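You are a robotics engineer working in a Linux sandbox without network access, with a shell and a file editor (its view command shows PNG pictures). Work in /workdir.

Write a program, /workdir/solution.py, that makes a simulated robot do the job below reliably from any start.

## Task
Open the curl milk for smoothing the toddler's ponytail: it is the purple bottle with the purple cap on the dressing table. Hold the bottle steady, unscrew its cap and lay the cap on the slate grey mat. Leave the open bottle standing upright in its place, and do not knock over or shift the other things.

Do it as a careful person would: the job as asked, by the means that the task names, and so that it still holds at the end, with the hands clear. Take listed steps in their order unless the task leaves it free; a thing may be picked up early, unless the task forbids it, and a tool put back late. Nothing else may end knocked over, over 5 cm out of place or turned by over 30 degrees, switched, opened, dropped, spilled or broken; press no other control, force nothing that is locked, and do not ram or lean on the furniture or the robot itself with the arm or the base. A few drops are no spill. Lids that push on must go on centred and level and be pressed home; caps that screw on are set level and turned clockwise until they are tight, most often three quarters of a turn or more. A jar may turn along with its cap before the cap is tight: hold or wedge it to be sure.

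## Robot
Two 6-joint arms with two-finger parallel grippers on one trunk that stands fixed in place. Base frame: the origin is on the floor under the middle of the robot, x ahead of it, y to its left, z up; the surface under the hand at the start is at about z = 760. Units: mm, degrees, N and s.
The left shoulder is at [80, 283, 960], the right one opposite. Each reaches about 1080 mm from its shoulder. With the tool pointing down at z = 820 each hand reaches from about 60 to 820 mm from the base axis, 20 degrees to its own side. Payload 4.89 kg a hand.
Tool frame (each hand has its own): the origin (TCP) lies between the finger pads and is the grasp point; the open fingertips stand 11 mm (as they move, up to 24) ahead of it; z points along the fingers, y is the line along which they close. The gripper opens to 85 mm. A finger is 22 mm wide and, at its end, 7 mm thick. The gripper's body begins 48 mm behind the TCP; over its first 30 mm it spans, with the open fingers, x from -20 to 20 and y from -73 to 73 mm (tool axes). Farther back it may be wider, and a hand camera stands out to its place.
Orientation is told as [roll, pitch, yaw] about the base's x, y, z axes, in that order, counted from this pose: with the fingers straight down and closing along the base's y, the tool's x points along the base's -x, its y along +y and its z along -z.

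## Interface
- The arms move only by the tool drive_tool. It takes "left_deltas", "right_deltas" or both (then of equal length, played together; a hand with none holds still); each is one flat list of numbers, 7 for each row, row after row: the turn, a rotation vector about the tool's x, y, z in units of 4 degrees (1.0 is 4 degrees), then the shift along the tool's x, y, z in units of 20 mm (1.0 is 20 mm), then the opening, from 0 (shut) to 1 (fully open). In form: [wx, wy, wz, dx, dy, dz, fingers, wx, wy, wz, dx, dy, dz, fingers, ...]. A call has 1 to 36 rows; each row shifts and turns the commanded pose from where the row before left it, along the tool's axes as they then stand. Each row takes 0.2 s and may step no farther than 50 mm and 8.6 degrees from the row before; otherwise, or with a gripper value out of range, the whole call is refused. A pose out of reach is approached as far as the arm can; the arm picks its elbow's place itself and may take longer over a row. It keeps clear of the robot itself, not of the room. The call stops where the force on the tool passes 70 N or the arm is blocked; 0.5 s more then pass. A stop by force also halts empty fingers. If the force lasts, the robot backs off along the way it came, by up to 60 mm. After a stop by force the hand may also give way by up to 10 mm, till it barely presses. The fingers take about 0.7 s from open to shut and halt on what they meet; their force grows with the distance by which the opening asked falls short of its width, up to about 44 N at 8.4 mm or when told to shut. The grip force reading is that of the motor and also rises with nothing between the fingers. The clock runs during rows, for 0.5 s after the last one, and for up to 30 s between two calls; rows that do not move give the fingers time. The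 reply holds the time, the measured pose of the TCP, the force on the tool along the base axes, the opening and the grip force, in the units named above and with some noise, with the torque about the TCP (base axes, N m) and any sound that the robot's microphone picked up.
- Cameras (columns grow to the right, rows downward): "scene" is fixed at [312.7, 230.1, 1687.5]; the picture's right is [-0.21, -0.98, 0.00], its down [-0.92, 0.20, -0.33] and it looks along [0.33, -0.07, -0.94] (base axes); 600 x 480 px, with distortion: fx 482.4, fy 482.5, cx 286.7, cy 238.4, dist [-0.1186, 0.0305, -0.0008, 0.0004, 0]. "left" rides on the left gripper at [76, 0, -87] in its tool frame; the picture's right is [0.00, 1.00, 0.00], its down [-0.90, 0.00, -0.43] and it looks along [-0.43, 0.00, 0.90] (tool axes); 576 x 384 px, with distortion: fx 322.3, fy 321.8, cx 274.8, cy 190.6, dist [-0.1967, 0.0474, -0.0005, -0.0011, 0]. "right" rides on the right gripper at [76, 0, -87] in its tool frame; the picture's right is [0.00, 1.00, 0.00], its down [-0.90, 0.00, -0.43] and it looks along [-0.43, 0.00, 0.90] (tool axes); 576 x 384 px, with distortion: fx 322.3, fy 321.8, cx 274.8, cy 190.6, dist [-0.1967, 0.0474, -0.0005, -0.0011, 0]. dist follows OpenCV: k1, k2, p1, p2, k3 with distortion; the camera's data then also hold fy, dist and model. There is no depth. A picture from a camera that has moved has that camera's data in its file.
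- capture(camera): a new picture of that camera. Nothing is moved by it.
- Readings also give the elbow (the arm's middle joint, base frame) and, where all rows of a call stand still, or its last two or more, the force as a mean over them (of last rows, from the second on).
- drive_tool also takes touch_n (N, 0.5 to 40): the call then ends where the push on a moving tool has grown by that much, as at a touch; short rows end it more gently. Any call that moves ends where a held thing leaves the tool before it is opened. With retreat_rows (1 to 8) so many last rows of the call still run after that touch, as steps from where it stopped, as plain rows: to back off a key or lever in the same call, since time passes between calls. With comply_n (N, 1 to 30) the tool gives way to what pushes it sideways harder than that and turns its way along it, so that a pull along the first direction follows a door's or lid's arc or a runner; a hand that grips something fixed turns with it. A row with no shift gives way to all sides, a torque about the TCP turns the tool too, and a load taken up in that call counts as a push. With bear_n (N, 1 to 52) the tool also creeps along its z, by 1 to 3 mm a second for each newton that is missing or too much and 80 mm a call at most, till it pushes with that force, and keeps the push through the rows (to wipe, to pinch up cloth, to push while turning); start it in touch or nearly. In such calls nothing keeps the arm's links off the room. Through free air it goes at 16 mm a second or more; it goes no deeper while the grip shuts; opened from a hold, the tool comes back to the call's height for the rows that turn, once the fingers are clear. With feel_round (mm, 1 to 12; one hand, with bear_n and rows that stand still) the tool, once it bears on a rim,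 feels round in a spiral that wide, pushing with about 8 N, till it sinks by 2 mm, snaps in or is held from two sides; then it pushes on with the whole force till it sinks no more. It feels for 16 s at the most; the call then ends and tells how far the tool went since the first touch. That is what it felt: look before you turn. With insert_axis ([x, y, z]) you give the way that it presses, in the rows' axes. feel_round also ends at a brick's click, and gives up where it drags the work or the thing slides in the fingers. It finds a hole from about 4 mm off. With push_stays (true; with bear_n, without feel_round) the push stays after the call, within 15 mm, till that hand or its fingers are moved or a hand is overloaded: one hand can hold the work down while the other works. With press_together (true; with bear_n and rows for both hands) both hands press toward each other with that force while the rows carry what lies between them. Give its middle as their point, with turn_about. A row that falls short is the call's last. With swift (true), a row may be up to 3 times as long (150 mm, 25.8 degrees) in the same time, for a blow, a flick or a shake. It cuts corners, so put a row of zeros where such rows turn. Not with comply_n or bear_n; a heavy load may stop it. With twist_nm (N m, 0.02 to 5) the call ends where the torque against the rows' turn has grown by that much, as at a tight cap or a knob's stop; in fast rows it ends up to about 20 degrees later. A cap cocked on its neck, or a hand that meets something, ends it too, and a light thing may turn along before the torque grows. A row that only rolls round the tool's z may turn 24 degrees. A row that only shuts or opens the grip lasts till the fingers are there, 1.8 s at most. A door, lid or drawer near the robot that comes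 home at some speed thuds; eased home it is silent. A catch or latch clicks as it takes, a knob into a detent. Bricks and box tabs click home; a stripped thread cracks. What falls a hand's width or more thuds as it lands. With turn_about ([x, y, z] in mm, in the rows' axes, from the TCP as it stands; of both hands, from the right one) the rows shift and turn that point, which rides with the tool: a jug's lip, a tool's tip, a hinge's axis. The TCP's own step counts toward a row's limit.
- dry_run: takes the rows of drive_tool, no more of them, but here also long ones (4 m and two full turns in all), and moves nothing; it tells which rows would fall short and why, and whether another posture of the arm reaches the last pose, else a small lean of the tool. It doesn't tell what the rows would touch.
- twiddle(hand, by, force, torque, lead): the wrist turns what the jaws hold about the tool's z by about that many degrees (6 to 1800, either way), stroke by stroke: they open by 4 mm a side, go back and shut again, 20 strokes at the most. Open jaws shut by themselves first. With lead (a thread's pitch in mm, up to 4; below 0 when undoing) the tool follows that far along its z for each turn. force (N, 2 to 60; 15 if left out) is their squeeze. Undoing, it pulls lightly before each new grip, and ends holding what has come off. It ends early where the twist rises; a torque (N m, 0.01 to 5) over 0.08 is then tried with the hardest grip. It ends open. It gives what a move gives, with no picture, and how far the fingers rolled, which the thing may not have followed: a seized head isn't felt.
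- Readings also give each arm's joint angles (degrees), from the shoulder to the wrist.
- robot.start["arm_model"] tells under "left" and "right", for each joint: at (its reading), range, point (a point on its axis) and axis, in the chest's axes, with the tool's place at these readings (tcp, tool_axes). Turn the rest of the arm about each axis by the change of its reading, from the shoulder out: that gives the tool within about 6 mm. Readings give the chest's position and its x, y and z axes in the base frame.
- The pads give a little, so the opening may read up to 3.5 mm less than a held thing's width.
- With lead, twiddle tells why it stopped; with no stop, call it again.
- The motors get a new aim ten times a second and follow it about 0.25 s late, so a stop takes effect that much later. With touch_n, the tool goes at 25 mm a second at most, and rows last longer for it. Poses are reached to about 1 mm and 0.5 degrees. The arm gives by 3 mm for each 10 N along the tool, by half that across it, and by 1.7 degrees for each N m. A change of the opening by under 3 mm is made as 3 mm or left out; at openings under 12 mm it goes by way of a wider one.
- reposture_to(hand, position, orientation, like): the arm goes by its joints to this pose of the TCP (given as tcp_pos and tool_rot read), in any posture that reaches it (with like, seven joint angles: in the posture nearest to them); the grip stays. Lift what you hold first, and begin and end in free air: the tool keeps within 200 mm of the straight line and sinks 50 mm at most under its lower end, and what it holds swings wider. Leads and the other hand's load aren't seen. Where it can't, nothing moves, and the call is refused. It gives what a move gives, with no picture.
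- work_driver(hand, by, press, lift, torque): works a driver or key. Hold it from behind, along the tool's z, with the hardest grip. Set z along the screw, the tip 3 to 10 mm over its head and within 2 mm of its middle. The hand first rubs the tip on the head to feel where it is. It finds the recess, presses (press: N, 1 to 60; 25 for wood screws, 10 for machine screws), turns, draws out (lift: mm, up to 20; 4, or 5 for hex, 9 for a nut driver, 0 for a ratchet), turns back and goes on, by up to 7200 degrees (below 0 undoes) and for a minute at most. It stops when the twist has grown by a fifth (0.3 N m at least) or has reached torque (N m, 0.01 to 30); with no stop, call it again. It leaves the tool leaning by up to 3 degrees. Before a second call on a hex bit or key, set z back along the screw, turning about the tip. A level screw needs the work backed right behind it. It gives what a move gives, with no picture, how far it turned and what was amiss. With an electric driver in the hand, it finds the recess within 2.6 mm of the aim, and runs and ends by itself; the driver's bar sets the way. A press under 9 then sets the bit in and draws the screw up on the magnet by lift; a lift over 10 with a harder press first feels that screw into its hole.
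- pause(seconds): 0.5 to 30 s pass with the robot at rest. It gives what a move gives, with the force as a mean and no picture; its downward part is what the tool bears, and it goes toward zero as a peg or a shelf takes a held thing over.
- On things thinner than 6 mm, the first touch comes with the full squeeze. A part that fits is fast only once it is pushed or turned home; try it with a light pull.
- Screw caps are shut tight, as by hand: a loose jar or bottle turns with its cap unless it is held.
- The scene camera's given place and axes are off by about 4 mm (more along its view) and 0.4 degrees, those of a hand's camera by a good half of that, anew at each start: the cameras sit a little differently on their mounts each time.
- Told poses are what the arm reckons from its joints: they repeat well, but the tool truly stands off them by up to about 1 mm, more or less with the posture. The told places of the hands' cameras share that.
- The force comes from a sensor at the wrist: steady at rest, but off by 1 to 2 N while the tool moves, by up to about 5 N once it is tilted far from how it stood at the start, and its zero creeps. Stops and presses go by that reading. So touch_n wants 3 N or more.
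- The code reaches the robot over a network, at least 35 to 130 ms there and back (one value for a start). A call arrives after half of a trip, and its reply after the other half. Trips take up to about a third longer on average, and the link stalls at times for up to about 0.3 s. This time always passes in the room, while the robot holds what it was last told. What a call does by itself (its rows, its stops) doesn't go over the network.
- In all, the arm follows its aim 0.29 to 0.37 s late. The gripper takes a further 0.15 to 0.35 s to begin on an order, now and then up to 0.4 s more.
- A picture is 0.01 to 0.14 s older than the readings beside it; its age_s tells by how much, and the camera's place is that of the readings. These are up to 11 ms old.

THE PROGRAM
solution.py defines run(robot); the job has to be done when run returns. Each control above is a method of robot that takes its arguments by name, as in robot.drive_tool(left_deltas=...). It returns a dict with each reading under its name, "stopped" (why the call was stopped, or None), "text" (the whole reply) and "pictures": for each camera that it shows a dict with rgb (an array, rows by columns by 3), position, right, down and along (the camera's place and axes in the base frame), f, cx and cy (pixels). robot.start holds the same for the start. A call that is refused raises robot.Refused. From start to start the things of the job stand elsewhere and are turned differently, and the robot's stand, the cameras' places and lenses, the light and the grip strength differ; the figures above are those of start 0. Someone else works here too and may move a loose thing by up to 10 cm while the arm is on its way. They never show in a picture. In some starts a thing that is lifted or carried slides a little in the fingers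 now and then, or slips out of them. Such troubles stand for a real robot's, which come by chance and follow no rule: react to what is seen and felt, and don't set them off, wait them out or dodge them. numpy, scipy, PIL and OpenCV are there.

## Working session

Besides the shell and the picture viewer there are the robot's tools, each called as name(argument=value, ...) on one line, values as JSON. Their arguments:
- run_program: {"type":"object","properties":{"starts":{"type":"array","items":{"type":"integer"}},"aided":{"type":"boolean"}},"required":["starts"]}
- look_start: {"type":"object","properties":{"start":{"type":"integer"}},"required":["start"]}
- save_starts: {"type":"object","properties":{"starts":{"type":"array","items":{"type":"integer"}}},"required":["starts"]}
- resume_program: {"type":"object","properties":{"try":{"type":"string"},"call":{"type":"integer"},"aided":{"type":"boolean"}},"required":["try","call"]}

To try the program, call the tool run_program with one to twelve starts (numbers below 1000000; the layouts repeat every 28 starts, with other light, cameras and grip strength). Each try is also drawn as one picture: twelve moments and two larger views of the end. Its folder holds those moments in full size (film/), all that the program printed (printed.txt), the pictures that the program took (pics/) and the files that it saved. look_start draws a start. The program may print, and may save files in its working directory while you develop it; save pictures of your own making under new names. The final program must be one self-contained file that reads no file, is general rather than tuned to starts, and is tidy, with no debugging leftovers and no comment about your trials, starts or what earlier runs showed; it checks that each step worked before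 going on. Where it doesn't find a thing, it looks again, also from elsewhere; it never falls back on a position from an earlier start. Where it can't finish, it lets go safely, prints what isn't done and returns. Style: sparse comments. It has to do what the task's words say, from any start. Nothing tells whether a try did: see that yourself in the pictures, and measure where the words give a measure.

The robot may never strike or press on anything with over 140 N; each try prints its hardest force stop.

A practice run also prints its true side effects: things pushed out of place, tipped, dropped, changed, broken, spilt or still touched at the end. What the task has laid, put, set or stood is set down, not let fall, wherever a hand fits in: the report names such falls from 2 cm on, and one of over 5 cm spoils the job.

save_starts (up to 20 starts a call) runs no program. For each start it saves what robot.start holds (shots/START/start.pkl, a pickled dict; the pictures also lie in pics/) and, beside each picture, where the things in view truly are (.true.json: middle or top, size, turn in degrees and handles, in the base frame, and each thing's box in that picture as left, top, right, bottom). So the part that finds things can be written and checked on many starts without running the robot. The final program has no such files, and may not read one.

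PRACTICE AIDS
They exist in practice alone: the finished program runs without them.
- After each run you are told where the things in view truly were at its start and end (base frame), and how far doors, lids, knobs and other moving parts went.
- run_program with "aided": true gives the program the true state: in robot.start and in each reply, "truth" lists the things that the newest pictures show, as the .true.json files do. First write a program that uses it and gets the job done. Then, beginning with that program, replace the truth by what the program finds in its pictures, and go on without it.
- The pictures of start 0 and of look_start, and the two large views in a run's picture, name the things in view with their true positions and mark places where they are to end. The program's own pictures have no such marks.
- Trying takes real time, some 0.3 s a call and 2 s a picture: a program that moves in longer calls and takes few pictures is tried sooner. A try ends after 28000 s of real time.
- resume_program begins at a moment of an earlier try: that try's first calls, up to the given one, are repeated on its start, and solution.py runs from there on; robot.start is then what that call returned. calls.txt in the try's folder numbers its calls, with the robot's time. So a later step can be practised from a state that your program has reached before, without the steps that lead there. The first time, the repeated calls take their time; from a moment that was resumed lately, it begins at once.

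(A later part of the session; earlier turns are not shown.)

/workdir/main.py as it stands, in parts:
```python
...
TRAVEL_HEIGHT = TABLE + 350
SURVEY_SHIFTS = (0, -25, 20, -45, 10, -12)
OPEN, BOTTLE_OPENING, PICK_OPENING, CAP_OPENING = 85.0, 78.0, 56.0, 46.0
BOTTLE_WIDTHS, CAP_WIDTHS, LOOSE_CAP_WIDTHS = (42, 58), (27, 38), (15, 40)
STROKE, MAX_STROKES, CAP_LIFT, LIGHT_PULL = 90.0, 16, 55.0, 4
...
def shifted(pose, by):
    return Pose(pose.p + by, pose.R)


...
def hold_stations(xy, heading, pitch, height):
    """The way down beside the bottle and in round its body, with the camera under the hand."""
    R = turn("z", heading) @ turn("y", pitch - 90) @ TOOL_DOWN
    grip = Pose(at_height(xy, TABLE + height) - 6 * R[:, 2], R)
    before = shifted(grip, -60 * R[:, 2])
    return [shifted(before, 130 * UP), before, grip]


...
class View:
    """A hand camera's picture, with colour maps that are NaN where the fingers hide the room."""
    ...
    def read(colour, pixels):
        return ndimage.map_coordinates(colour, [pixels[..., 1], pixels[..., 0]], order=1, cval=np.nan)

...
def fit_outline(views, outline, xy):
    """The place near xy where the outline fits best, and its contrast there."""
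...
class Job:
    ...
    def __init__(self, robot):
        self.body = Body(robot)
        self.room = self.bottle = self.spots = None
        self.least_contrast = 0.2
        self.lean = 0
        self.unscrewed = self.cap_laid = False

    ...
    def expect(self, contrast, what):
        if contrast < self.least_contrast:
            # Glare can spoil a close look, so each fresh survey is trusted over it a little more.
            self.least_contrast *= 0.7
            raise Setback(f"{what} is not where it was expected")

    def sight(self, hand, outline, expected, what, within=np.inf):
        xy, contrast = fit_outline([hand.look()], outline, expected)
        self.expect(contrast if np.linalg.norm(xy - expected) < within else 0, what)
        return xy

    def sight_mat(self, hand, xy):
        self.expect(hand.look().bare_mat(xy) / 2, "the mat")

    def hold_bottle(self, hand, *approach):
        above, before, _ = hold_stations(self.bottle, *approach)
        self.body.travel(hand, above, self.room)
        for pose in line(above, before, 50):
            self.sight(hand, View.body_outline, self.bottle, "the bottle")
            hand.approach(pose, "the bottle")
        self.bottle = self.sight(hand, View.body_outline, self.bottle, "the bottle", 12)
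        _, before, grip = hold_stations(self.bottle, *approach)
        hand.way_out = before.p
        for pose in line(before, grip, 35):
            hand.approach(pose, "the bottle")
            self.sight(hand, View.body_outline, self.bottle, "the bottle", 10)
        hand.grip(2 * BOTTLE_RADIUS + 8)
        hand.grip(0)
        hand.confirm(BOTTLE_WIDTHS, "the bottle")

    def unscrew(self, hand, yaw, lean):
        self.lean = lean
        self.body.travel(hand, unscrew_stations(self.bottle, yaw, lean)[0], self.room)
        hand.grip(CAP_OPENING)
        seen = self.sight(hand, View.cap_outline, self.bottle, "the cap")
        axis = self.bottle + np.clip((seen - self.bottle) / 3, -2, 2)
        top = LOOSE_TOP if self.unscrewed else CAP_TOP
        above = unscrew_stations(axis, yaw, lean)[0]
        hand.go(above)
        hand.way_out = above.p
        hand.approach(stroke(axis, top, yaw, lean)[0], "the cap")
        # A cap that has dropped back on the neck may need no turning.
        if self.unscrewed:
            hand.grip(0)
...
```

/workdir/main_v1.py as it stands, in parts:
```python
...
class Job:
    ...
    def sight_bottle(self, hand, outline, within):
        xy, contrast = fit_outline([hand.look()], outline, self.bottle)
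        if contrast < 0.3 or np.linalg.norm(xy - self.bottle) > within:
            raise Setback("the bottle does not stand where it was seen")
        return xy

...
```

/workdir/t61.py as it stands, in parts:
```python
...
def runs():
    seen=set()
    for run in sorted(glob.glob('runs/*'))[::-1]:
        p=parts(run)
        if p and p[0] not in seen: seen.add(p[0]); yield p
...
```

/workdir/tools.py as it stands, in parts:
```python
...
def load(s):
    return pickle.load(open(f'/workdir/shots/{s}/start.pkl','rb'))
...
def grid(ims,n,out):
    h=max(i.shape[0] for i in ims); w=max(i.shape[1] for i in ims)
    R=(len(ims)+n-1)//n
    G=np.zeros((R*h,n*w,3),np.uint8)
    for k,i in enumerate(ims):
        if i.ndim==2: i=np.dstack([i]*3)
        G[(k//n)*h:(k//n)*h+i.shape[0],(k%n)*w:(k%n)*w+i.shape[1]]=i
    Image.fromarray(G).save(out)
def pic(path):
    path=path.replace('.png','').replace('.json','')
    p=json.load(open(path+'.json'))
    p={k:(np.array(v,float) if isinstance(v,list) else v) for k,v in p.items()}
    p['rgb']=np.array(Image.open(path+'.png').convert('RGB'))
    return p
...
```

```bash
cd /workdir && python - <<'EOF'
s=open('main.py').read()
def rep(a,b):
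    global s
    assert s.count(a)==1,a
    s=s.replace(a,b)
rep("SURVEY_SHIFTS = (0, -25, 20, -45, 10, -12)\n","SURVEY_SHIFTS = (0, -25, 20, -45, 10, -12)\nLEAST_CONTRAST = 0.2\n")
rep("        self.least_contrast = 0.2\n","        self.strictness = 1.0\n")
rep('''        if contrast < self.least_contrast:
            # Glare''','''        if contrast < LEAST_CONTRAST * self.strictness:
            # Glare''')
rep("self.least_contrast *= 0.7","self.strictness *= 0.7")
rep("np.linalg.norm(xy - expected) < within else 0","np.linalg.norm(xy - expected) < within / self.strictness else 0")
rep('''    def sight_mat(self, hand, xy):
''','''    def sight_bottle(self, hand):
        """A look from beside the bottle gives only its bearing, as its glossy flanks make it seem farther off."""
        closing, ahead = hand.aim.R[:2, 1:].T
        seen = self.sight(hand, View.body_outline, self.bottle + 4 * ahead, "the bottle", 12)
        return self.bottle + closing * ((seen - self.bottle) @ closing)

    def sight_mat(self, hand, xy):
''')
rep('''self.bottle = self.sight(hand, View.body_outline, self.bottle, "the bottle", 12)''','''self.bottle = self.sight_bottle(hand)''')
rep('''self.sight(hand, View.body_outline, self.bottle, "the bottle", 10)''','''self.sight_bottle(hand)''')
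rep("axis = self.bottle + np.clip((seen - self.bottle) / 3, -2, 2)","axis = seen + np.clip((self.bottle - seen) / 2, -3, 3)")
rep("        if contrast < self.least_contrast:\n            print","        if contrast < LEAST_CONTRAST * self.strictness:\n            print")
open('main.py','w').write(s)
EOF
grep -n least_contrast main.py; awk 'length>120' main.py; diff main_v5.py main.py
cat > t63.py <<'EOF'
from t61 import *
E={e[0]:e for e in pickle.load(open('est.pkl','rb'))}
R=[]
for s,T,sv,hold,cap in runs():
    _,_,A,B,b,h,j,c,cc=E[s]
    hv=[M.View(pic(f),85) for f in hold]
    closing=hv[3].axes[:2,0]; ahead=A[0]*.87; miss=[]
    for k in (3,4,5):
        seen,_=M.fit_outline([hv[k]],M.View.body_outline,b+4*ahead); miss.append(np.linalg.norm(seen-b-4*ahead))
        if k==3: b=b+closing*((seen-b)@closing)
    seen,cc=M.fit_outline([M.View(pic(cap),46)],M.View.cap_outline,b)
    new=seen+np.clip((b-seen)/2,-3,3); old=h[3]+np.clip((c-h[3])/3,-2,2)
    R.append([max(miss),A[0]@(b-T),A[0]@(old-T),A[0]@(new-T),B[0]@(old-T),B[0]@(new-T)])
R=np.array(R)
for n,a in zip(['miss (limit 12)','grip depth err','cap aim depth old','cap aim depth new','cap aim across jaws old','cap aim across jaws new'],R.T): print(f'{n:26s} mean {a.mean():5.1f} sd {a.std():4.1f} [{a.min():5.1f},{a.max():5.1f}]')
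print(len(R))
EOF
python t63.py; cat main.py debug.py > solution.py
```

```text
22a23
> LEAST_CONTRAST = 0.2
682c683
<         self.least_contrast = 0.2
---
>         self.strictness = 1.0
746c747
<         if contrast < self.least_contrast:
---
>         if contrast < LEAST_CONTRAST * self.strictness:
748c749
<             self.least_contrast *= 0.7
---
>             self.strictness *= 0.7
753c754
<         self.expect(contrast if np.linalg.norm(xy - expected) < within else 0, what)
---
>         self.expect(contrast if np.linalg.norm(xy - expected) < within / self.strictness else 0, what)
755a757,762
>     def sight_bottle(self, hand):
>         """A look from beside the bottle gives only its bearing, as its glossy flanks make it seem farther off."""
>         closing, ahead = hand.aim.R[:2, 1:].T
>         seen = self.sight(hand, View.body_outline, self.bottle + 4 * ahead, "the bottle", 12)
>         return self.bottle + closing * ((seen - self.bottle) @ closing)
> 
765c772
<         self.bottle = self.sight(hand, View.body_outline, self.bottle, "the bottle", 12)
---
>         self.bottle = self.sight_bottle(hand)
770c777
<             self.sight(hand, View.body_outline, self.bottle, "the bottle", 10)
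---
>             self.sight_bottle(hand)
780c787
<         axis = self.bottle + np.clip((seen - self.bottle) / 3, -2, 2)
---
>         axis = seen + np.clip((self.bottle - seen) / 2, -3, 3)
875c882
<         if contrast < self.least_contrast:
---
>         if contrast < LEAST_CONTRAST * self.strictness:
miss (limit 12)            mean   4.3 sd  2.0 [  1.0,  9.4]
grip depth err             mean   0.3 sd  1.9 [ -4.8,  3.9]
cap aim depth old          mean   2.6 sd  2.8 [ -2.7, 10.1]
cap aim depth new          mean   0.1 sd  1.2 [ -2.5,  3.5]
cap aim across jaws old    mean   0.1 sd  3.5 [ -8.2,  9.7]
cap aim across jaws new    mean  -0.5 sd  1.5 [ -4.8,  2.6]
45
```

run_program(starts=[214,208,215,152], aided=true)

```text
start 214: the program ran to its end; ended at 223 s after 111 calls; force stops 0; side effects: none; picture: runs/016_start214/film.png
truly, at the start (base frame, mm): purple curl milk bottle middle [727.0, 83.0, 849.0], turned -48.0 degrees; slate grey heat mat top [474.0, 106.0, 765.0], turned -45.0 degrees; brown bottle cap middle [671.0, -70.0, 953.0], turned -15.0 degrees; hair dryer switch middle [453.0, 8.0, 957.0], slid to -0.0 (shut 0.0, open 24.0); dark red hair dryer middle [443.0, -1.0, 932.0], turned 55.0 degrees; black bottle cap middle [667.0, 11.0, 917.0], turned -80.0 degrees; spray can button middle [752.0, -87.0, 908.0], slid to -0.0 (shut 0.0, open 3.0); pine green shampoo bottle middle [671.0, -70.0, 861.0], turned -15.0 degrees; yellow jar lid middle [554.0, -64.0, 791.0], turned -15.0 degrees; grey balm cap middle [709.0, -61.0, 839.0], turned -15.0 degrees; black bottle cap middle [748.0, -4.0, 889.0], turned 105.0 degrees; yellow-lidded pomade jar middle [554.0, -64.0, 777.0], turned -15.0 degrees; black bottle cap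 middle [793.0, -23.0, 909.0], turned -115.0 degrees; purple bottle cap middle [727.0, 83.0, 931.0], turned -48.0 degrees; dark olive lotion bottle middle [667.0, 11.0, 844.0], turned -80.0 degrees; pink silk peony middle [870.0, -219.0, 937.0], turned -18.0 degrees
truly, at the end (base frame, mm): purple curl milk bottle middle [728.0, 84.0, 849.0], turned -48.0 degrees; slate grey heat mat top [474.0, 106.0, 765.0], turned -45.0 degrees; dark red hair dryer middle [443.0, -1.0, 932.0], turned 55.0 degrees; hair dryer switch middle [453.0, 8.0, 957.0], slid to -0.0 (shut 0.0, open 24.0); purple bottle cap middle [425.0, 120.0, 775.0], turned 74.0 degrees
truly, parts that move: hair dryer switch slides from 0 (shut) to 24 (open) mm: -0 at the start, -0 to -0 on the way, -0 at the end; spray can button slides from 0 (shut) to 3 (open) mm: -0 at the start, -0 to -0 on the way, -0 at the end

start 208: the program ran to its end; ended at 224 s after 111 calls; force stops 0; side effects: none; picture: runs/016_start208/film.png
truly, at the start (base frame, mm): purple curl milk bottle middle [735.0, 146.0, 849.0], turned -35.0 degrees; slate grey heat mat top [474.0, 106.0, 765.0], turned -45.0 degrees; brown bottle cap middle [671.0, -70.0, 953.0], turned -15.0 degrees; hair dryer switch middle [453.0, 8.0, 957.0], slid to -0.0 (shut 0.0, open 24.0); dark red hair dryer middle [443.0, -1.0, 932.0], turned 55.0 degrees; black bottle cap middle [667.0, 11.0, 917.0], turned -80.0 degrees; purple bottle cap middle [735.0, 146.0, 931.0], turned -35.0 degrees; hair dryer plug middle [750.0, 325.0, 808.0], turned -45.0 degrees; spray can button middle [752.0, -87.0, 908.0], slid to -0.0 (shut 0.0, open 3.0); pine green shampoo bottle middle [671.0, -70.0, 861.0], turned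 -15.0 degrees; black bottle cap middle [748.0, -4.0, 889.0], turned 105.0 degrees; grey balm cap middle [709.0, -61.0, 839.0], turned -15.0 degrees; yellow jar lid middle [554.0, -64.0, 791.0], turned -15.0 degrees; black bottle cap middle [793.0, -23.0, 909.0], turned -115.0 degrees; dark olive lotion bottle middle [667.0, 11.0, 844.0], turned -80.0 degrees; yellow-lidded pomade jar middle [554.0, -64.0, 777.0], turned -15.0 degrees
truly, at the end (base frame, mm): purple curl milk bottle middle [737.0, 147.0, 849.0], turned -34.0 degrees; slate grey heat mat top [474.0, 106.0, 765.0], turned -45.0 degrees; dark red hair dryer middle [443.0, -1.0, 932.0], turned 55.0 degrees; hair dryer switch middle [453.0, 8.0, 957.0], slid to -0.0 (shut 0.0, open 24.0); purple bottle cap middle [427.0, 137.0, 775.0], turned 116.0 degrees
truly, parts that move: hair dryer switch slides from 0 (shut) to 24 (open) mm: -0 at the start, -0 to -0 on the way, -0 at the end; spray can button slides from 0 (shut) to 3 (open) mm: -0 at the start, -0 to -0 on the way, -0 at the end

start 215: the program ran to its end; ended at 216 s after 109 calls; force stops 0; side effects: none; picture: runs/016_start215/film.png
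truly, at the start (base frame, mm): purple curl milk bottle middle [581.0, -170.0, 849.0], turned -162.0 degrees; slate grey heat mat top [474.0, 106.0, 765.0], turned -45.0 degrees; purple bottle cap middle [581.0, -170.0, 931.0], turned -162.0 degrees; hair dryer switch middle [453.0, 8.0, 957.0], slid to -0.0 (shut 0.0, open 24.0); black bottle cap middle [667.0, 11.0, 917.0], turned -80.0 degrees; brown bottle cap middle [671.0, -70.0, 953.0], turned -15.0 degrees; dark red hair dryer middle [443.0, -1.0, 932.0], turned 55.0 degrees; white bottle cap middle [813.0, 106.0, 913.0], turned -45.0 degrees; black bottle cap middle [748.0, -4.0, 889.0], turned 105.0 degrees; spray can button middle [752.0, -87.0, 908.0], slid to -0.0 (shut 0.0, open 3.0); silver bangle middle [539.0, 127.0, 767.0], turned -45.0 degrees; pink silk peony middle [870.0, -219.0, 937.0], turned -18.0 degrees; dark olive lotion bottle middle [667.0, 11.0, 844.0], turned -80.0 degrees; pine green shampoo bottle middle [671.0, -70.0, 861.0], turned -15.0 degrees; black hair slide middle [499.0, 120.0, 767.0], turned 50.0 degrees; slate grey heat mat middle [513.0, 135.0, 762.0], turned -45.0 degrees
truly, at the end (base frame, mm): purple curl milk bottle middle [578.0, -169.0, 849.0], turned -160.0 degrees; slate grey heat mat top [474.0, 106.0, 765.0], turned -45.0 degrees; dark red hair dryer middle [443.0, -1.0, 932.0], turned 55.0 degrees; hair dryer switch middle [453.0, 8.0, 957.0], slid to -0.0 (shut 0.0, open 24.0); purple bottle cap middle [424.0, 123.0, 775.0], turned -171.0 degrees
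truly, parts that move: hair dryer switch slides from 0 (shut) to 24 (open) mm: -0 at the start, -0 to -0 on the way, -0 at the end; spray can button slides from 0 (shut) to 3 (open) mm: -0 at the start, -0 to -0 on the way, -0 at the end

start 152: the program ran to its end; ended at 232 s after 111 calls; force stops 0; side effects: none; picture: runs/016_start152/film.png
truly, at the start (base frame, mm): purple curl milk bottle middle [735.0, 146.0, 849.0], turned -35.0 degrees; slate grey heat mat top [474.0, 106.0, 765.0], turned -45.0 degrees; hair dryer switch middle [453.0, 8.0, 957.0], slid to -0.0 (shut 0.0, open 24.0); dark red hair dryer middle [443.0, -1.0, 932.0], turned 55.0 degrees; brown bottle cap middle [671.0, -70.0, 953.0], turned -15.0 degrees; black bottle cap middle [667.0, 11.0, 917.0], turned -80.0 degrees; purple bottle cap middle [735.0, 146.0, 931.0], turned -35.0 degrees; spiral dryer stand middle [416.0, -37.0, 839.0], turned -45.0 degrees; pine green shampoo bottle middle [671.0, -70.0, 861.0], turned -15.0 degrees; yellow jar lid middle [554.0, -64.0, 791.0], turned -15.0 degrees; spray can button middle [752.0, -87.0, 908.0], slid to -0.0 (shut 0.0, open 3.0); black bottle cap middle [748.0, -4.0, 889.0], turned 105.0 degrees; dark olive lotion bottle middle [667.0, 11.0, 844.0], turned -80.0 degrees; yellow-lidded pomade jar middle [554.0, -64.0, 777.0], turned -15.0 degrees; hair dryer plug middle [750.0, 325.0, 808.0], turned -45.0 degrees; black bottle cap middle [793.0, -23.0, 909.0], turned -115.0 degrees
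truly, at the end (base frame, mm): purple curl milk bottle middle [733.0, 144.0, 849.0], turned -34.0 degrees; slate grey heat mat top [474.0, 106.0, 765.0], turned -45.0 degrees; dark red hair dryer middle [443.0, -1.0, 932.0], turned 55.0 degrees; hair dryer switch middle [453.0, 8.0, 957.0], slid to -0.0 (shut 0.0, open 24.0); purple bottle cap middle [426.0, 120.0, 775.0], turned 150.0 degrees
truly, parts that move: hair dryer switch slides from 0 (shut) to 24 (open) mm: -0 at the start, -0 to -0 on the way, -0 at the end; spray can button slides from 0 (shut) to 3 (open) mm: -0 at the start, -0 to -0 on the way, -0 at the end
```

```bash
cd /workdir && for s in 214 152; do echo == $s; grep -E 'SETBACK|CHOSEN|fit_outline|hold_bottle.grip|open_bottle.unscrew' runs/016_start$s/log.txt | cut -c1-190 | sed -n 1,30p; done; cat runs/016_*/printed.txt
python - <<'EOF'
s=open('main.py').read()
def rep(a,b):
    global s
    assert s.count(a)==1,a
    s=s.replace(a,b)
rep("TABLE + height) - 6 * R[:, 2], R)\n    before = shifted(grip, -60 * R[:, 2])","TABLE + height) - 3 * R[:, 2], R)\n    before = shifted(grip, -63 * R[:, 2])")
rep("        axis = seen + np.clip(","        axis = self.bottle = seen + np.clip(")
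open('main.py','w').write(s)
EOF
cp main.py solution.py; python -c "import solution"
```

```text
== 214
* fit_outline bottle_outline 12 [735  90] [730.7  82.3] d=8.8 c=0.51
* CHOSEN left hold 20 (305, 30, 95) unscrew 27 (270, 24)
* fit_outline body_outline 1 [730.7  82.3] [731.7  74.3] d=8.1 c=0.50
* fit_outline body_outline 1 [730.7  82.3] [725.7  84.6] d=5.5 c=0.60
* fit_outline body_outline 1 [730.7  82.3] [729.7  78.3] d=4.1 c=0.54
* fit_outline body_outline 1 [732.7  79.5] [732.7  74.8] d=4.7 c=0.58
* fit_outline body_outline 1 [730.5  77.9] [732.8  74.3] d=4.3 c=0.54
* fit_outline body_outline 1 [730.5  77.9] [732.9  74.2] d=4.4 c=0.55
  87.4 open_bottle.hold_bottle.grip l 3 [725.1  85.5 857.4] err [0.1 0.1 0.1] [-0.5 -0.1 -0. ] F [ 0.8  1.7 -0.3] w 60.4 0.0  
  89.3 open_bottle.hold_bottle.grip l 3 [725.   85.7 857.6] err [-0.1  0.2  0.2] [ 0.  -0.   0.1] F [ 0.7  1.7 -0.2] w 49.8 38.0  
  95.5 open_bottle.unscrew.travel r 27 [ 720.2   76.2 1005.5] err [-1.9  1.8  1.8] [-0.3  0.1 -0.2] F [-0.2 -0.5  0.1] w 85.1 0.0  
  97.8 open_bottle.unscrew.grip r 3 [ 720.2   76.2 1005.7] err [0.  0.  0.2] [0. 0. 0.] F [-0.1 -0.7  0.2] w 46.0 0.1  
* fit_outline cap_outline 1 [728.5  80.7] [727.8  87.4] d=6.7 c=0.82
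  99.0 open_bottle.unscrew.go r 1 [ 721.6   78.  1003.7] err [-0.2 -0.1 -0. ] [ 0.2  0.2 -0.2] F [-0.2 -1.   0.1] w 46.4 0.2  
  102.1 open_bottle.unscrew.approach.feel r 11 [721.9  77.6 949. ] err [ 0.1 -0.5  0.3] [-0.1  0.  -0.1] F [-0.2 -0.6  0.1] w 46.0 0.1  
  104.2 open_bottle.unscrew.grip r 3 [721.8  77.9 948.7] err [-0.1  0.3 -0.3] [-0.1 -0.3  0.3] F [-0.2 -0.7 -0.2] w 31.5 39.2  
  108.2 open_bottle.unscrew r 16 [732.7  78.6 949.2] err [-1.8  0.5 -0.3] [ 0.3 -0.3  0. ] F [-0.8 -4.2  2.9] w 31.5 38.7  
  109.8 open_bottle.unscrew.lift_cap.feel r 14 [733.6  78.8 949.1] err [ -0.9   0.7 -14.4] [ 0.3 -0.6 -0.1] F [ 0.1 -2.4  2.1] w 31.5 38.2 stopped in row 5 (right hand): TOUCH 
  110.9 open_bottle.unscrew.lift_cap.go r 1 [733.6  78.8 949.1] err [ 0.   0.  -0.4] [0.  0.  0.1] F [-0.1 -2.2  2.5] w 31.5 39.0  
  112.8 open_bottle.unscrew.lift_cap.grip r 3 [734.5  78.9 949.1] err [ 0.9  0.1 -0.4] [-0.1  0.5  0.1] F [ 1.5 -1.3  2.1] w 46.4 0.0  
  116.8 open_bottle.unscrew r 16 [720.8  76.7 950.4] err [-0.2 -0.6  0.9] [-0.2 -0.3  0.2] F [-0.1 -0.8 -0.4] w 46.4 0.1  
  118.7 open_bottle.unscrew.grip r 3 [721.4  77.1 949.9] err [ 0.6  0.4 -0.5] [-0.1 -0.1 -0. ] F [-0.7 -0.9  0. ] w 31.2 38.9  
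  122.8 open_bottle.unscrew r 16 [733.4  77.5 950.3] err [-0.3  0.2  0.1] [0.3 0.  0. ] F [ 3.1 -2.1  5.6] w 31.2 38.5  
  124.3 open_bottle.unscrew.lift_cap.feel r 14 [733.3  78.3 950.6] err [ -0.4   1.  -13.6] [0.3 0.3 0.1] F [ 2.6 -2.3  0.3] w 31.2 38.7 stopped in row 5 (right hand): TOUCH 
  125.4 open_bottle.unscrew.lift_cap.go r 1 [733.4  78.1 950.5] err [ 0.1 -0.2  0.3] [0. 0. 0.] F [ 2.4 -2.   2.1] w 31.2 38.8  
  127.3 open_bottle.unscrew.lift_cap.grip r 3 [733.5  78.1 950.5] err [ 0.2 -0.2  0.3] [0. 0. 0.] F [ 1.7 -1.8  2.2] w 46.0 0.0  
  131.4 open_bottle.unscrew r 16 [722.   77.  950.7] err [ 0.9 -0.5  0.5] [-0.3 -0.2 -0.3] F [-0.1 -1.3 -0.4] w 46.0 0.0  
  133.5 open_bottle.unscrew.grip r 3 [721.6  77.5 950.8] err [-0.4  0.5  0.1] [-0.1 -0.1 -0.1] F [-1.1  0.1  0.7] w 31.5 38.8  
  137.5 open_bottle.unscrew r 16 [732.9  78.3 951.4] err [-0.6  0.4  0.4] [ 0.3 -0.1  0.1] F [ 3.6 -2.3  5.5] w 31.5 38.6  
  139.4 open_bottle.unscrew.lift_cap.feel r 14 [733.   78.5 952.5] err [ -0.5   0.6 -12.5] [0.4 0.  0.1] F [ 2.2 -2.4  0.8] w 31.5 39.0 stopped in row 6 (right hand): TOUCH 
== 152
* fit_outline bottle_outline 14 [735 140] [733.3 143.3] d=3.7 c=0.56
* CHOSEN left hold 49 (315, 33, 105) unscrew 12 (70, -24)
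* fit_outline body_outline 1 [733.3 143.3] [731.  142.6] d=2.4 c=0.63
* fit_outline body_outline 1 [733.3 143.3] [731.  143.6] d=2.3 c=0.70
* fit_outline body_outline 1 [733.3 143.3] [733.  141.6] d=1.7 c=0.63
* fit_outline body_outline 1 [735.7 140.9] [734.4 140.5] d=1.4 c=0.62
* fit_outline body_outline 1 [734.8 140.1] [734.2 140.7] d=0.8 c=0.56
* fit_outline body_outline 1 [734.8 140.1] [734.5 140.4] d=0.4 c=0.50
  91.1 open_bottle.hold_bottle.grip l 3 [729.1 145.8 867.7] err [-0.1  0.   0. ] [-0.4 -0.1  0.1] F [-0.2  1.8  1.9] w 60.4 0.0  
  93.1 open_bottle.hold_bottle.grip l 3 [729.  146.  868.1] err [-0.1  0.2  0.4] [ 0.   0.  -0.1] F [-0.2  1.9  1.6] w 49.2 25.5  
  99.7 open_bottle.unscrew.travel r 28 [ 724.   139.  1005.7] err [-0.3  0.4  2. ] [ 0.1  0.4 -0.2] F [ 0.7 -0.7 -0.7] w 85.1 0.1  
  101.8 open_bottle.unscrew.grip r 3 [ 724.   139.  1005.7] err [0. 0. 0.] [0. 0. 0.] F [ 0.5 -1.  -0.5] w 46.0 0.0  
* fit_outline cap_outline 1 [732.4 142.4] [731.4 141.7] d=1.2 c=0.72
  103.2 open_bottle.unscrew.go r 1 [ 724.8  138.  1003.8] err [ 1.  -0.3  0.1] [-0.2 -0.2 -0.1] F [ 0.6 -0.5 -0.9] w 46.0 0.1  
  106.5 open_bottle.unscrew.approach.feel r 12 [723.8 138.  949.3] err [ 0.  -0.3  0.6] [ 0.2 -0.1  0.4] F [ 1.2 -0.7  0.9] w 46.4 0.6  
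  108.5 open_bottle.unscrew.grip r 3 [723.5 137.9 948. ] err [-0.3 -0.1 -1.3] [-0.2  0.1 -0.1] F [ 0.9 -0.3 -0.7] w 31.5 25.7  
  112.7 open_bottle.unscrew r 16 [735.4 134.4 949.1] err [-0.3  0.3 -0.4] [ 0.1  0.1 -0.5] F [ 2.6 -4.4  1.7] w 31.5 25.2  
  114.3 open_bottle.unscrew.lift_cap.feel r 14 [735.4 134.8 949.1] err [ -0.3   0.7 -14.4] [ 0.1  0.1 -0.5] F [ 1.8 -2.  -0.5] w 31.5 25.9 stopped in row 5 (right hand): TOUCH 
  115.4 open_bottle.unscrew.lift_cap.go r 1 [735.5 134.6 949.1] err [ 0.1 -0.2 -0.4] [ 0. -0.  0.] F [ 1.5 -1.6 -0.2] w 31.5 25.7  
  117.4 open_bottle.unscrew.lift_cap.grip r 3 [735.5 134.6 949.1] err [ 0.1 -0.2 -0.4] [-0.  -0.   0.5] F [ 1.3 -1.2  0.4] w 46.4 0.0  
  121.6 open_bottle.unscrew r 16 [724.  138.  950.4] err [ 0.3 -0.4  0.9] [ 0.1  0.  -0.4] F [ 1.2 -0.6 -0.7] w 46.4 0.1  
  123.8 open_bottle.unscrew.grip r 3 [723.9 138.4 950.7] err [-0.1  0.4  0.3] [-0.1  0.1 -0. ] F [ 0.9  1.6 -0.1] w 31.2 25.6  
  128.0 open_bottle.unscrew r 16 [735.3 134.4 951.4] err [-0.1 -0.2  1.2] [-0.4  0.1  0. ] F [ 2.8 -1.9  4.4] w 31.2 25.2  
  129.9 open_bottle.unscrew.lift_cap.feel r 14 [735.5 135.3 952.1] err [  0.1   0.7 -12.1] [-0.2  0.2  0.1] F [ 1.7 -1.8 -1.9] w 31.2 25.2 stopped in row 7 (right hand): TOUCH 
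  131.1 open_bottle.unscrew.lift_cap.go r 1 [735.7 135.1 951.6] err [ 0.2 -0.2  1.4] [-0.1 -0.  -0. ] F [ 1.5 -1.6  1.9] w 31.2 26.0  
  133.1 open_bottle.unscrew.lift_cap.grip r 3 [735.5 135.9 950.4] err [0.  0.6 0.2] [-0.1 -0.1 -0. ] F [ 1.8 -0.9  0.4] w 46.4 0.1  
  137.3 open_bottle.unscrew r 16 [724.  137.1 950.4] err [ 0.5 -1.9  0.2] [-0.2 -0.1 -0.2] F [ 1.5 -1.1 -1.2] w 46.4 0.0  
  139.7 open_bottle.unscrew.grip r 3 [724.  137.8 950.6] err [0.  0.7 0.2] [-0.2 -0.1  0.4] F [ 0.4  1.2 -0.7] w 31.5 25.7  
  143.8 open_bottle.unscrew r 16 [734.7 135.4 951.9] err [-0.5  0.   0.9] [0.2 0.3 0.2] F [ 2.6 -4.   2.7] w 31.5 25.9  
  145.8 open_bottle.unscrew.lift_cap.feel r 14 [734.8 135.5 952.8] err [ -0.4   0.1 -12.2] [0.3 0.3 0.1] F [ 1.5 -2.6 -0.3] w 31.5 26.2 stopped in row 7 (right hand): TOUCH 
```

run_program(starts=[217,218,219,220,221,222,223])

```text
start 217: the program ran to its end; ended at 222 s after 109 calls; force stops 0; side effects: none; picture: runs/017_start217/film.png
truly, at the start (base frame, mm): purple curl milk bottle middle [699.0, -239.0, 849.0], turned 22.0 degrees; slate grey heat mat top [544.0, 106.0, 765.0], turned -45.0 degrees; hair dryer switch middle [523.0, 8.0, 957.0], slid to -0.0 (shut 0.0, open 24.0); dark red hair dryer middle [514.0, -1.0, 932.0], turned 55.0 degrees; black bottle cap middle [737.0, 11.0, 917.0], turned -80.0 degrees; brown bottle cap middle [742.0, -70.0, 953.0], turned -15.0 degrees; spiral dryer stand middle [487.0, -37.0, 839.0], turned -45.0 degrees; black hair slide middle [570.0, 120.0, 767.0], turned 50.0 degrees; dark olive lotion bottle middle [737.0, 11.0, 844.0], turned -80.0 degrees; rose hair slide middle [611.0, 83.0, 767.0], turned 3.0 degrees; silver bangle middle [610.0, 127.0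, 767.0], turned -45.0 degrees; slate grey heat mat middle [583.0, 135.0, 762.0], turned -45.0 degrees; yellow jar lid middle [625.0, -64.0, 791.0], turned -15.0 degrees; pine green shampoo bottle middle [742.0, -70.0, 861.0], turned -15.0 degrees; black bottle cap middle [819.0, -4.0, 889.0], turned 105.0 degrees; purple bottle cap middle [699.0, -239.0, 931.0], turned 22.0 degrees
truly, at the end (base frame, mm): purple curl milk bottle middle [700.0, -239.0, 849.0], turned 20.0 degrees; slate grey heat mat top [544.0, 106.0, 765.0], turned -45.0 degrees; dark red hair dryer middle [514.0, -1.0, 932.0], turned 55.0 degrees; hair dryer switch middle [523.0, 8.0, 957.0], slid to -0.0 (shut 0.0, open 24.0)
truly, parts that move: hair dryer switch slides from 0 (shut) to 24 (open) mm: -0 at the start, -0 to -0 on the way, -0 at the end; tablet power button slides from 0 (shut) to 1 (open) mm: -0 at the start, -0 to -0 on the way, -0 at the end; spray can button slides from 0 (shut) to 3 (open) mm: -0 at the start, -0 to -0 on the way, -0 at the end; left little drawer slides from 0 (shut) to 52 (open) mm: 0 at the start, 0 to 0 on the way, 0 at the end

start 218: the program ran to its end; ended at 204 s after 103 calls; force stops 0; side effects: none; picture: runs/017_start218/film.png
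truly, at the start (base frame, mm): purple curl milk bottle middle [623.0, -182.0, 849.0], turned -89.0 degrees; slate grey heat mat top [474.0, 106.0, 765.0], turned -45.0 degrees; purple bottle cap middle [623.0, -182.0, 931.0], turned -89.0 degrees; hair dryer switch middle [453.0, 8.0, 957.0], slid to -0.0 (shut 0.0, open 24.0); black bottle cap middle [667.0, 11.0, 917.0], turned -80.0 degrees; dark red hair dryer middle [443.0, -1.0, 932.0], turned 55.0 degrees; brown bottle cap middle [671.0, -70.0, 953.0], turned -15.0 degrees; white bottle cap middle [813.0, 106.0, 913.0], turned -45.0 degrees; black bottle cap middle [748.0, -4.0, 889.0], turned 105.0 degrees; dark olive lotion bottle middle [667.0, 11.0, 844.0], turned -80.0 degrees; silver bangle middle [539.0, 127.0, 767.0], turned -45.0 degrees; black hair slide middle [499.0, 120.0, 767.0], turned 50.0 degrees; slate grey heat mat middle [513.0, 135.0, 762.0], turned -45.0 degrees; pine green shampoo bottle middle [671.0, -70.0, 861.0], turned -15.0 degrees; rose hair slide middle [540.0, 83.0, 767.0], turned 3.0 degrees; yellow jar lid middle [554.0, -64.0, 791.0], turned -15.0 degrees
truly, at the end (base frame, mm): purple curl milk bottle middle [624.0, -182.0, 849.0], turned -89.0 degrees; slate grey heat mat top [474.0, 106.0, 765.0], turned -45.0 degrees; dark red hair dryer middle [443.0, -1.0, 932.0], turned 55.0 degrees; hair dryer switch middle [453.0, 8.0, 957.0], slid to -0.0 (shut 0.0, open 24.0); purple bottle cap middle [423.0, 122.0, 775.0], turned -175.0 degrees
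truly, parts that move: hair dryer switch slides from 0 (shut) to 24 (open) mm: -0 at the start, -0 to -0 on the way, -0 at the end; spray can button slides from 0 (shut) to 3 (open) mm: -0 at the start, -0 to -0 on the way, -0 at the end; left little drawer slides from 0 (shut) to 52 (open) mm: 0 at the start, 0 to 0 on the way, 0 at the end

start 219: the program ran to its end; ended at 212 s after 109 calls; force stops 0; side effects: none; picture: runs/017_start219/film.png
truly, at the start (base frame, mm): purple curl milk bottle middle [571.0, -171.0, 849.0], turned -14.0 degrees; slate grey heat mat top [474.0, 106.0, 765.0], turned -45.0 degrees; hair dryer switch middle [453.0, 8.0, 957.0], slid to -0.0 (shut 0.0, open 24.0); tablet power button middle [768.0, -614.0, 951.0], slid to -0.0 (shut 0.0, open 1.0); dark red hair dryer middle [443.0, -1.0, 932.0], turned 55.0 degrees; purple bottle cap middle [571.0, -171.0, 931.0], turned -14.0 degrees; pink silk peony middle [870.0, -219.0, 937.0], turned -18.0 degrees; black bottle cap middle [667.0, 11.0, 917.0], turned -80.0 degrees; brown bottle cap middle [671.0, -70.0, 953.0], turned -15.0 degrees; grey tablet middle [729.0, -651.0, 856.0], turned 6.0 degrees; white teddy bear middle [874.0, -349.0, 816.0]; brown jar lid middle [828.0, -147.0, 897.0], turned -15.0 degrees; cream heart pot middle [902.0, -217.0, 914.0], turned -45.0 degrees; white cream jar middle [828.0, -147.0, 884.0], turned -15.0 degrees; spray can button middle [752.0, -87.0, 908.0], slid to -0.0 (shut 0.0, open 3.0); grey tablet stand middle [729.0, -655.0, 813.0], turned 6.0 degrees
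truly, at the end (base frame, mm): purple curl milk bottle middle [570.0, -171.0, 849.0], turned -13.0 degrees; slate grey heat mat top [474.0, 106.0, 765.0], turned -45.0 degrees; dark red hair dryer middle [443.0, -1.0, 932.0], turned 55.0 degrees; hair dryer switch middle [453.0, 8.0, 957.0], slid to -0.0 (shut 0.0, open 24.0); purple bottle cap middle [423.0, 122.0, 775.0], turned -23.0 degrees
truly, parts that move: hair dryer switch slides from 0 (shut) to 24 (open) mm: -0 at the start, -0 to -0 on the way, -0 at the end; tablet power button slides from 0 (shut) to 1 (open) mm: -0 at the start, -0 to -0 on the way, -0 at the end; spray can button slides from 0 (shut) to 3 (open) mm: -0 at the start, -0 to -0 on the way, -0 at the end; middle little drawer slides from 0 (shut) to 52 (open) mm: 0 at the start, 0 to 0 on the way, 0 at the end

start 220: the program ran to its end; ended at 201 s after 103 calls; force stops 0; side effects: none; picture: runs/017_start220/film.png
truly, at the start (base frame, mm): purple curl milk bottle middle [606.0, -220.0, 849.0], turned -38.0 degrees; slate grey heat mat top [509.0, 71.0, 765.0], turned -45.0 degrees; hair dryer switch middle [488.0, -27.0, 957.0], slid to -0.0 (shut 0.0, open 24.0); purple bottle cap middle [606.0, -220.0, 931.0], turned -38.0 degrees; dark red hair dryer middle [478.0, -36.0, 932.0], turned 55.0 degrees; pink silk peony middle [905.0, -254.0, 937.0], turned -18.0 degrees; brown bottle cap middle [707.0, -105.0, 953.0], turned -15.0 degrees; black bottle cap middle [702.0, -24.0, 917.0], turned -80.0 degrees; tablet power button middle [804.0, -649.0, 951.0], slid to -0.0 (shut 0.0, open 1.0); spray can button middle [787.0, -122.0, 908.0], slid to -0.0 (shut 0.0, open 3.0); spiral dryer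 stand middle [452.0, -73.0, 839.0], turned -45.0 degrees; brown jar lid middle [864.0, -183.0, 897.0], turned -15.0 degrees; black hair slide middle [535.0, 85.0, 767.0], turned 50.0 degrees; white cream jar middle [864.0, -183.0, 884.0], turned -15.0 degrees; slate grey heat mat middle [548.0, 100.0, 762.0], turned -45.0 degrees; rose hair slide middle [576.0, 47.0, 767.0], turned 3.0 degrees
truly, at the end (base frame, mm): purple curl milk bottle middle [606.0, -220.0, 849.0], turned -38.0 degrees; slate grey heat mat top [509.0, 71.0, 765.0], turned -45.0 degrees; dark red hair dryer middle [478.0, -36.0, 932.0], turned 55.0 degrees; hair dryer switch middle [488.0, -27.0, 957.0], slid to -0.0 (shut 0.0, open 24.0)
truly, parts that move: hair dryer switch slides from 0 (shut) to 24 (open) mm: -0 at the start, -0 to -0 on the way, -0 at the end; tablet power button slides from 0 (shut) to 1 (open) mm: -0 at the start, -0 to -0 on the way, -0 at the end; spray can button slides from 0 (shut) to 3 (open) mm: -0 at the start, -0 to -0 on the way, -0 at the end

start 221: the program ran to its end; ended at 204 s after 103 calls; force stops 0; side effects: none; picture: runs/017_start221/film.png
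truly, at the start (base frame, mm): purple curl milk bottle middle [700.0, -164.0, 849.0], turned -65.0 degrees; slate grey heat mat top [474.0, 106.0, 765.0], turned -45.0 degrees; hair dryer switch middle [453.0, 8.0, 957.0], slid to -0.0 (shut 0.0, open 24.0); black bottle cap middle [667.0, 11.0, 917.0], turned -80.0 degrees; dark red hair dryer middle [443.0, -1.0, 932.0], turned 55.0 degrees; brown bottle cap middle [671.0, -70.0, 953.0], turned -15.0 degrees; purple bottle cap middle [700.0, -164.0, 931.0], turned -65.0 degrees; white bottle cap middle [813.0, 106.0, 913.0], turned -45.0 degrees; black bottle cap middle [748.0, -4.0, 889.0], turned 105.0 degrees; dark olive lotion bottle middle [667.0, 11.0, 844.0], turned -80.0 degrees; silver bangle middle [539.0, 127.0, 767.0], turned -45.0 degrees; black hair slide middle [499.0, 120.0, 767.0], turned 50.0 degrees; rose hair slide middle [540.0, 83.0, 767.0], turned 3.0 degrees; slate grey heat mat middle [513.0, 135.0, 762.0], turned -45.0 degrees; pink silk peony middle [870.0, -219.0, 937.0], turned -18.0 degrees; black bottle cap middle [793.0, -22.0, 909.0], turned -115.0 degrees
truly, at the end (base frame, mm): purple curl milk bottle middle [702.0, -164.0, 849.0], turned -66.0 degrees; slate grey heat mat top [474.0, 106.0, 765.0], turned -45.0 degrees; dark red hair dryer middle [443.0, -1.0, 932.0], turned 55.0 degrees; hair dryer switch middle [453.0, 8.0, 957.0], slid to -0.0 (shut 0.0, open 24.0); purple bottle cap middle [424.0, 135.0, 775.0], turned -169.0 degrees
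truly, parts that move: hair dryer switch slides from 0 (shut) to 24 (open) mm: -0 at the start, -0 to -0 on the way, -0 at the end; spray can button slides from 0 (shut) to 3 (open) mm: -0 at the start, -0 to -0 on the way, -0 at the end; high chair tray slides from 0 (shut) to 70 (open) mm: 0 at the start, 0 to 0 on the way, 0 at the end; left little drawer slides from 0 (shut) to 52 (open) mm: 0 at the start, 0 to 0 on the way, 0 at the end; black hair slide tongue turns from 0 (shut) to 45 (open) degrees: -0 at the start, -0 to -0 on the way, -0 at the end

start 222: the program ran to its end; ended at 204 s after 103 calls; force stops 0; side effects: none; picture: runs/017_start222/film.png
truly, at the start (base frame, mm): purple curl milk bottle middle [629.0, -221.0, 849.0], turned -64.0 degrees; slate grey heat mat top [474.0, 106.0, 765.0], turned -45.0 degrees; hair dryer switch middle [453.0, 8.0, 957.0], slid to -0.0 (shut 0.0, open 24.0); black bottle cap middle [667.0, 11.0, 917.0], turned -80.0 degrees; dark red hair dryer middle [443.0, -1.0, 932.0], turned 55.0 degrees; brown bottle cap middle [671.0, -70.0, 953.0], turned -15.0 degrees; purple bottle cap middle [629.0, -221.0, 931.0], turned -64.0 degrees; black bottle cap middle [748.0, -4.0, 889.0], turned 105.0 degrees; dark olive lotion bottle middle [667.0, 11.0, 844.0], turned -80.0 degrees; white bottle cap middle [813.0, 106.0, 913.0], turned -45.0 degrees; pine green shampoo bottle middle [671.0, -70.0, 861.0], turned -15.0 degrees; rose hair slide middle [540.0, 83.0, 767.0], turned 3.0 degrees; silver bangle middle [539.0, 127.0, 767.0], turned -45.0 degrees; black bottle cap middle [793.0, -23.0, 909.0], turned -115.0 degrees; black hair slide middle [499.0, 120.0, 767.0], turned 50.0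 degrees; spray can button middle [752.0, -87.0, 908.0], slid to -0.0 (shut 0.0, open 3.0)
truly, at the end (base frame, mm): purple curl milk bottle middle [628.0, -220.0, 849.0], turned -64.0 degrees; slate grey heat mat top [474.0, 106.0, 765.0], turned -45.0 degrees; dark red hair dryer middle [443.0, -1.0, 932.0], turned 55.0 degrees; hair dryer switch middle [453.0, 8.0, 957.0], slid to -0.0 (shut 0.0, open 24.0); purple bottle cap middle [422.0, 121.0, 775.0], turned -149.0 degrees
truly, parts that move: hair dryer switch slides from 0 (shut) to 24 (open) mm: -0 at the start, -0 to -0 on the way, -0 at the end; spray can button slides from 0 (shut) to 3 (open) mm: -0 at the start, -0 to -0 on the way, -0 at the end; left little drawer slides from 0 (shut) to 52 (open) mm: 0 at the start, 0 to 0 on the way, 0 at the end

start 223: the program ran to its end; ended at 224 s after 109 calls; force stops 0; side effects: none; picture: runs/017_start223/film.png
truly, at the start (base frame, mm): purple curl milk bottle middle [580.0, -201.0, 849.0], turned 119.0 degrees; slate grey heat mat top [474.0, 106.0, 765.0], turned -45.0 degrees; black bottle cap middle [667.0, 11.0, 917.0], turned -80.0 degrees; hair dryer switch middle [453.0, 8.0, 957.0], slid to -0.0 (shut 0.0, open 24.0); purple bottle cap middle [580.0, -201.0, 931.0], turned 119.0 degrees; brown bottle cap middle [671.0, -70.0, 953.0], turned -15.0 degrees; white bottle cap middle [813.0, 106.0, 913.0], turned -45.0 degrees; black bottle cap middle [748.0, -4.0, 889.0], turned 105.0 degrees; dark red hair dryer middle [443.0, -1.0, 932.0], turned 55.0 degrees; dark olive lotion bottle middle [667.0, 11.0, 844.0], turned -80.0 degrees; black bottle cap middle [793.0, -22.0, 909.0], turned -115.0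 degrees; silver bangle middle [539.0, 127.0, 767.0], turned -45.0 degrees; yellow rinse bottle middle [813.0, 106.0, 839.0], turned -45.0 degrees; rose hair slide middle [540.0, 83.0, 767.0], turned 3.0 degrees; black hair slide middle [499.0, 120.0, 767.0], turned 50.0 degrees; slate grey heat mat middle [513.0, 135.0, 762.0], turned -45.0 degrees
truly, at the end (base frame, mm): purple curl milk bottle middle [581.0, -201.0, 849.0], turned 119.0 degrees; slate grey heat mat top [474.0, 106.0, 765.0], turned -45.0 degrees; dark red hair dryer middle [443.0, -1.0, 932.0], turned 55.0 degrees; hair dryer switch middle [453.0, 8.0, 957.0], slid to -0.0 (shut 0.0, open 24.0); purple bottle cap middle [427.0, 119.0, 775.0], turned 82.0 degrees
truly, parts that move: hair dryer switch slides from 0 (shut) to 24 (open) mm: -0 at the start, -0 to -0 on the way, -0 at the end; spray can button slides from 0 (shut) to 3 (open) mm: -0 at the start, -0 to -0 on the way, -0 at the end; left little drawer slides from 0 (shut) to 52 (open) mm: 0 at the start, 0 to 0 on the way, 0 at the end
```

```bash
cd /workdir && cp main.py main_v6.py; cat runs/017_*/printed.txt; cat > ends.py <<'EOF'
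import sys, numpy as np, cv2
from PIL import Image
from tools import grid
ims=[]
for r in sys.argv[1:]:
    im=np.array(Image.open(f'runs/{r}/film.png').convert('RGB'))[600:,50:590].copy()
    cv2.putText(im,r,(25,20),0,.6,(255,0,0),2); ims.append(im)
grid(ims,min(3,len(ims)),'pics/v.png')
EOF
python ends.py 017_start217 017_start220
```

```text
(no output)
```

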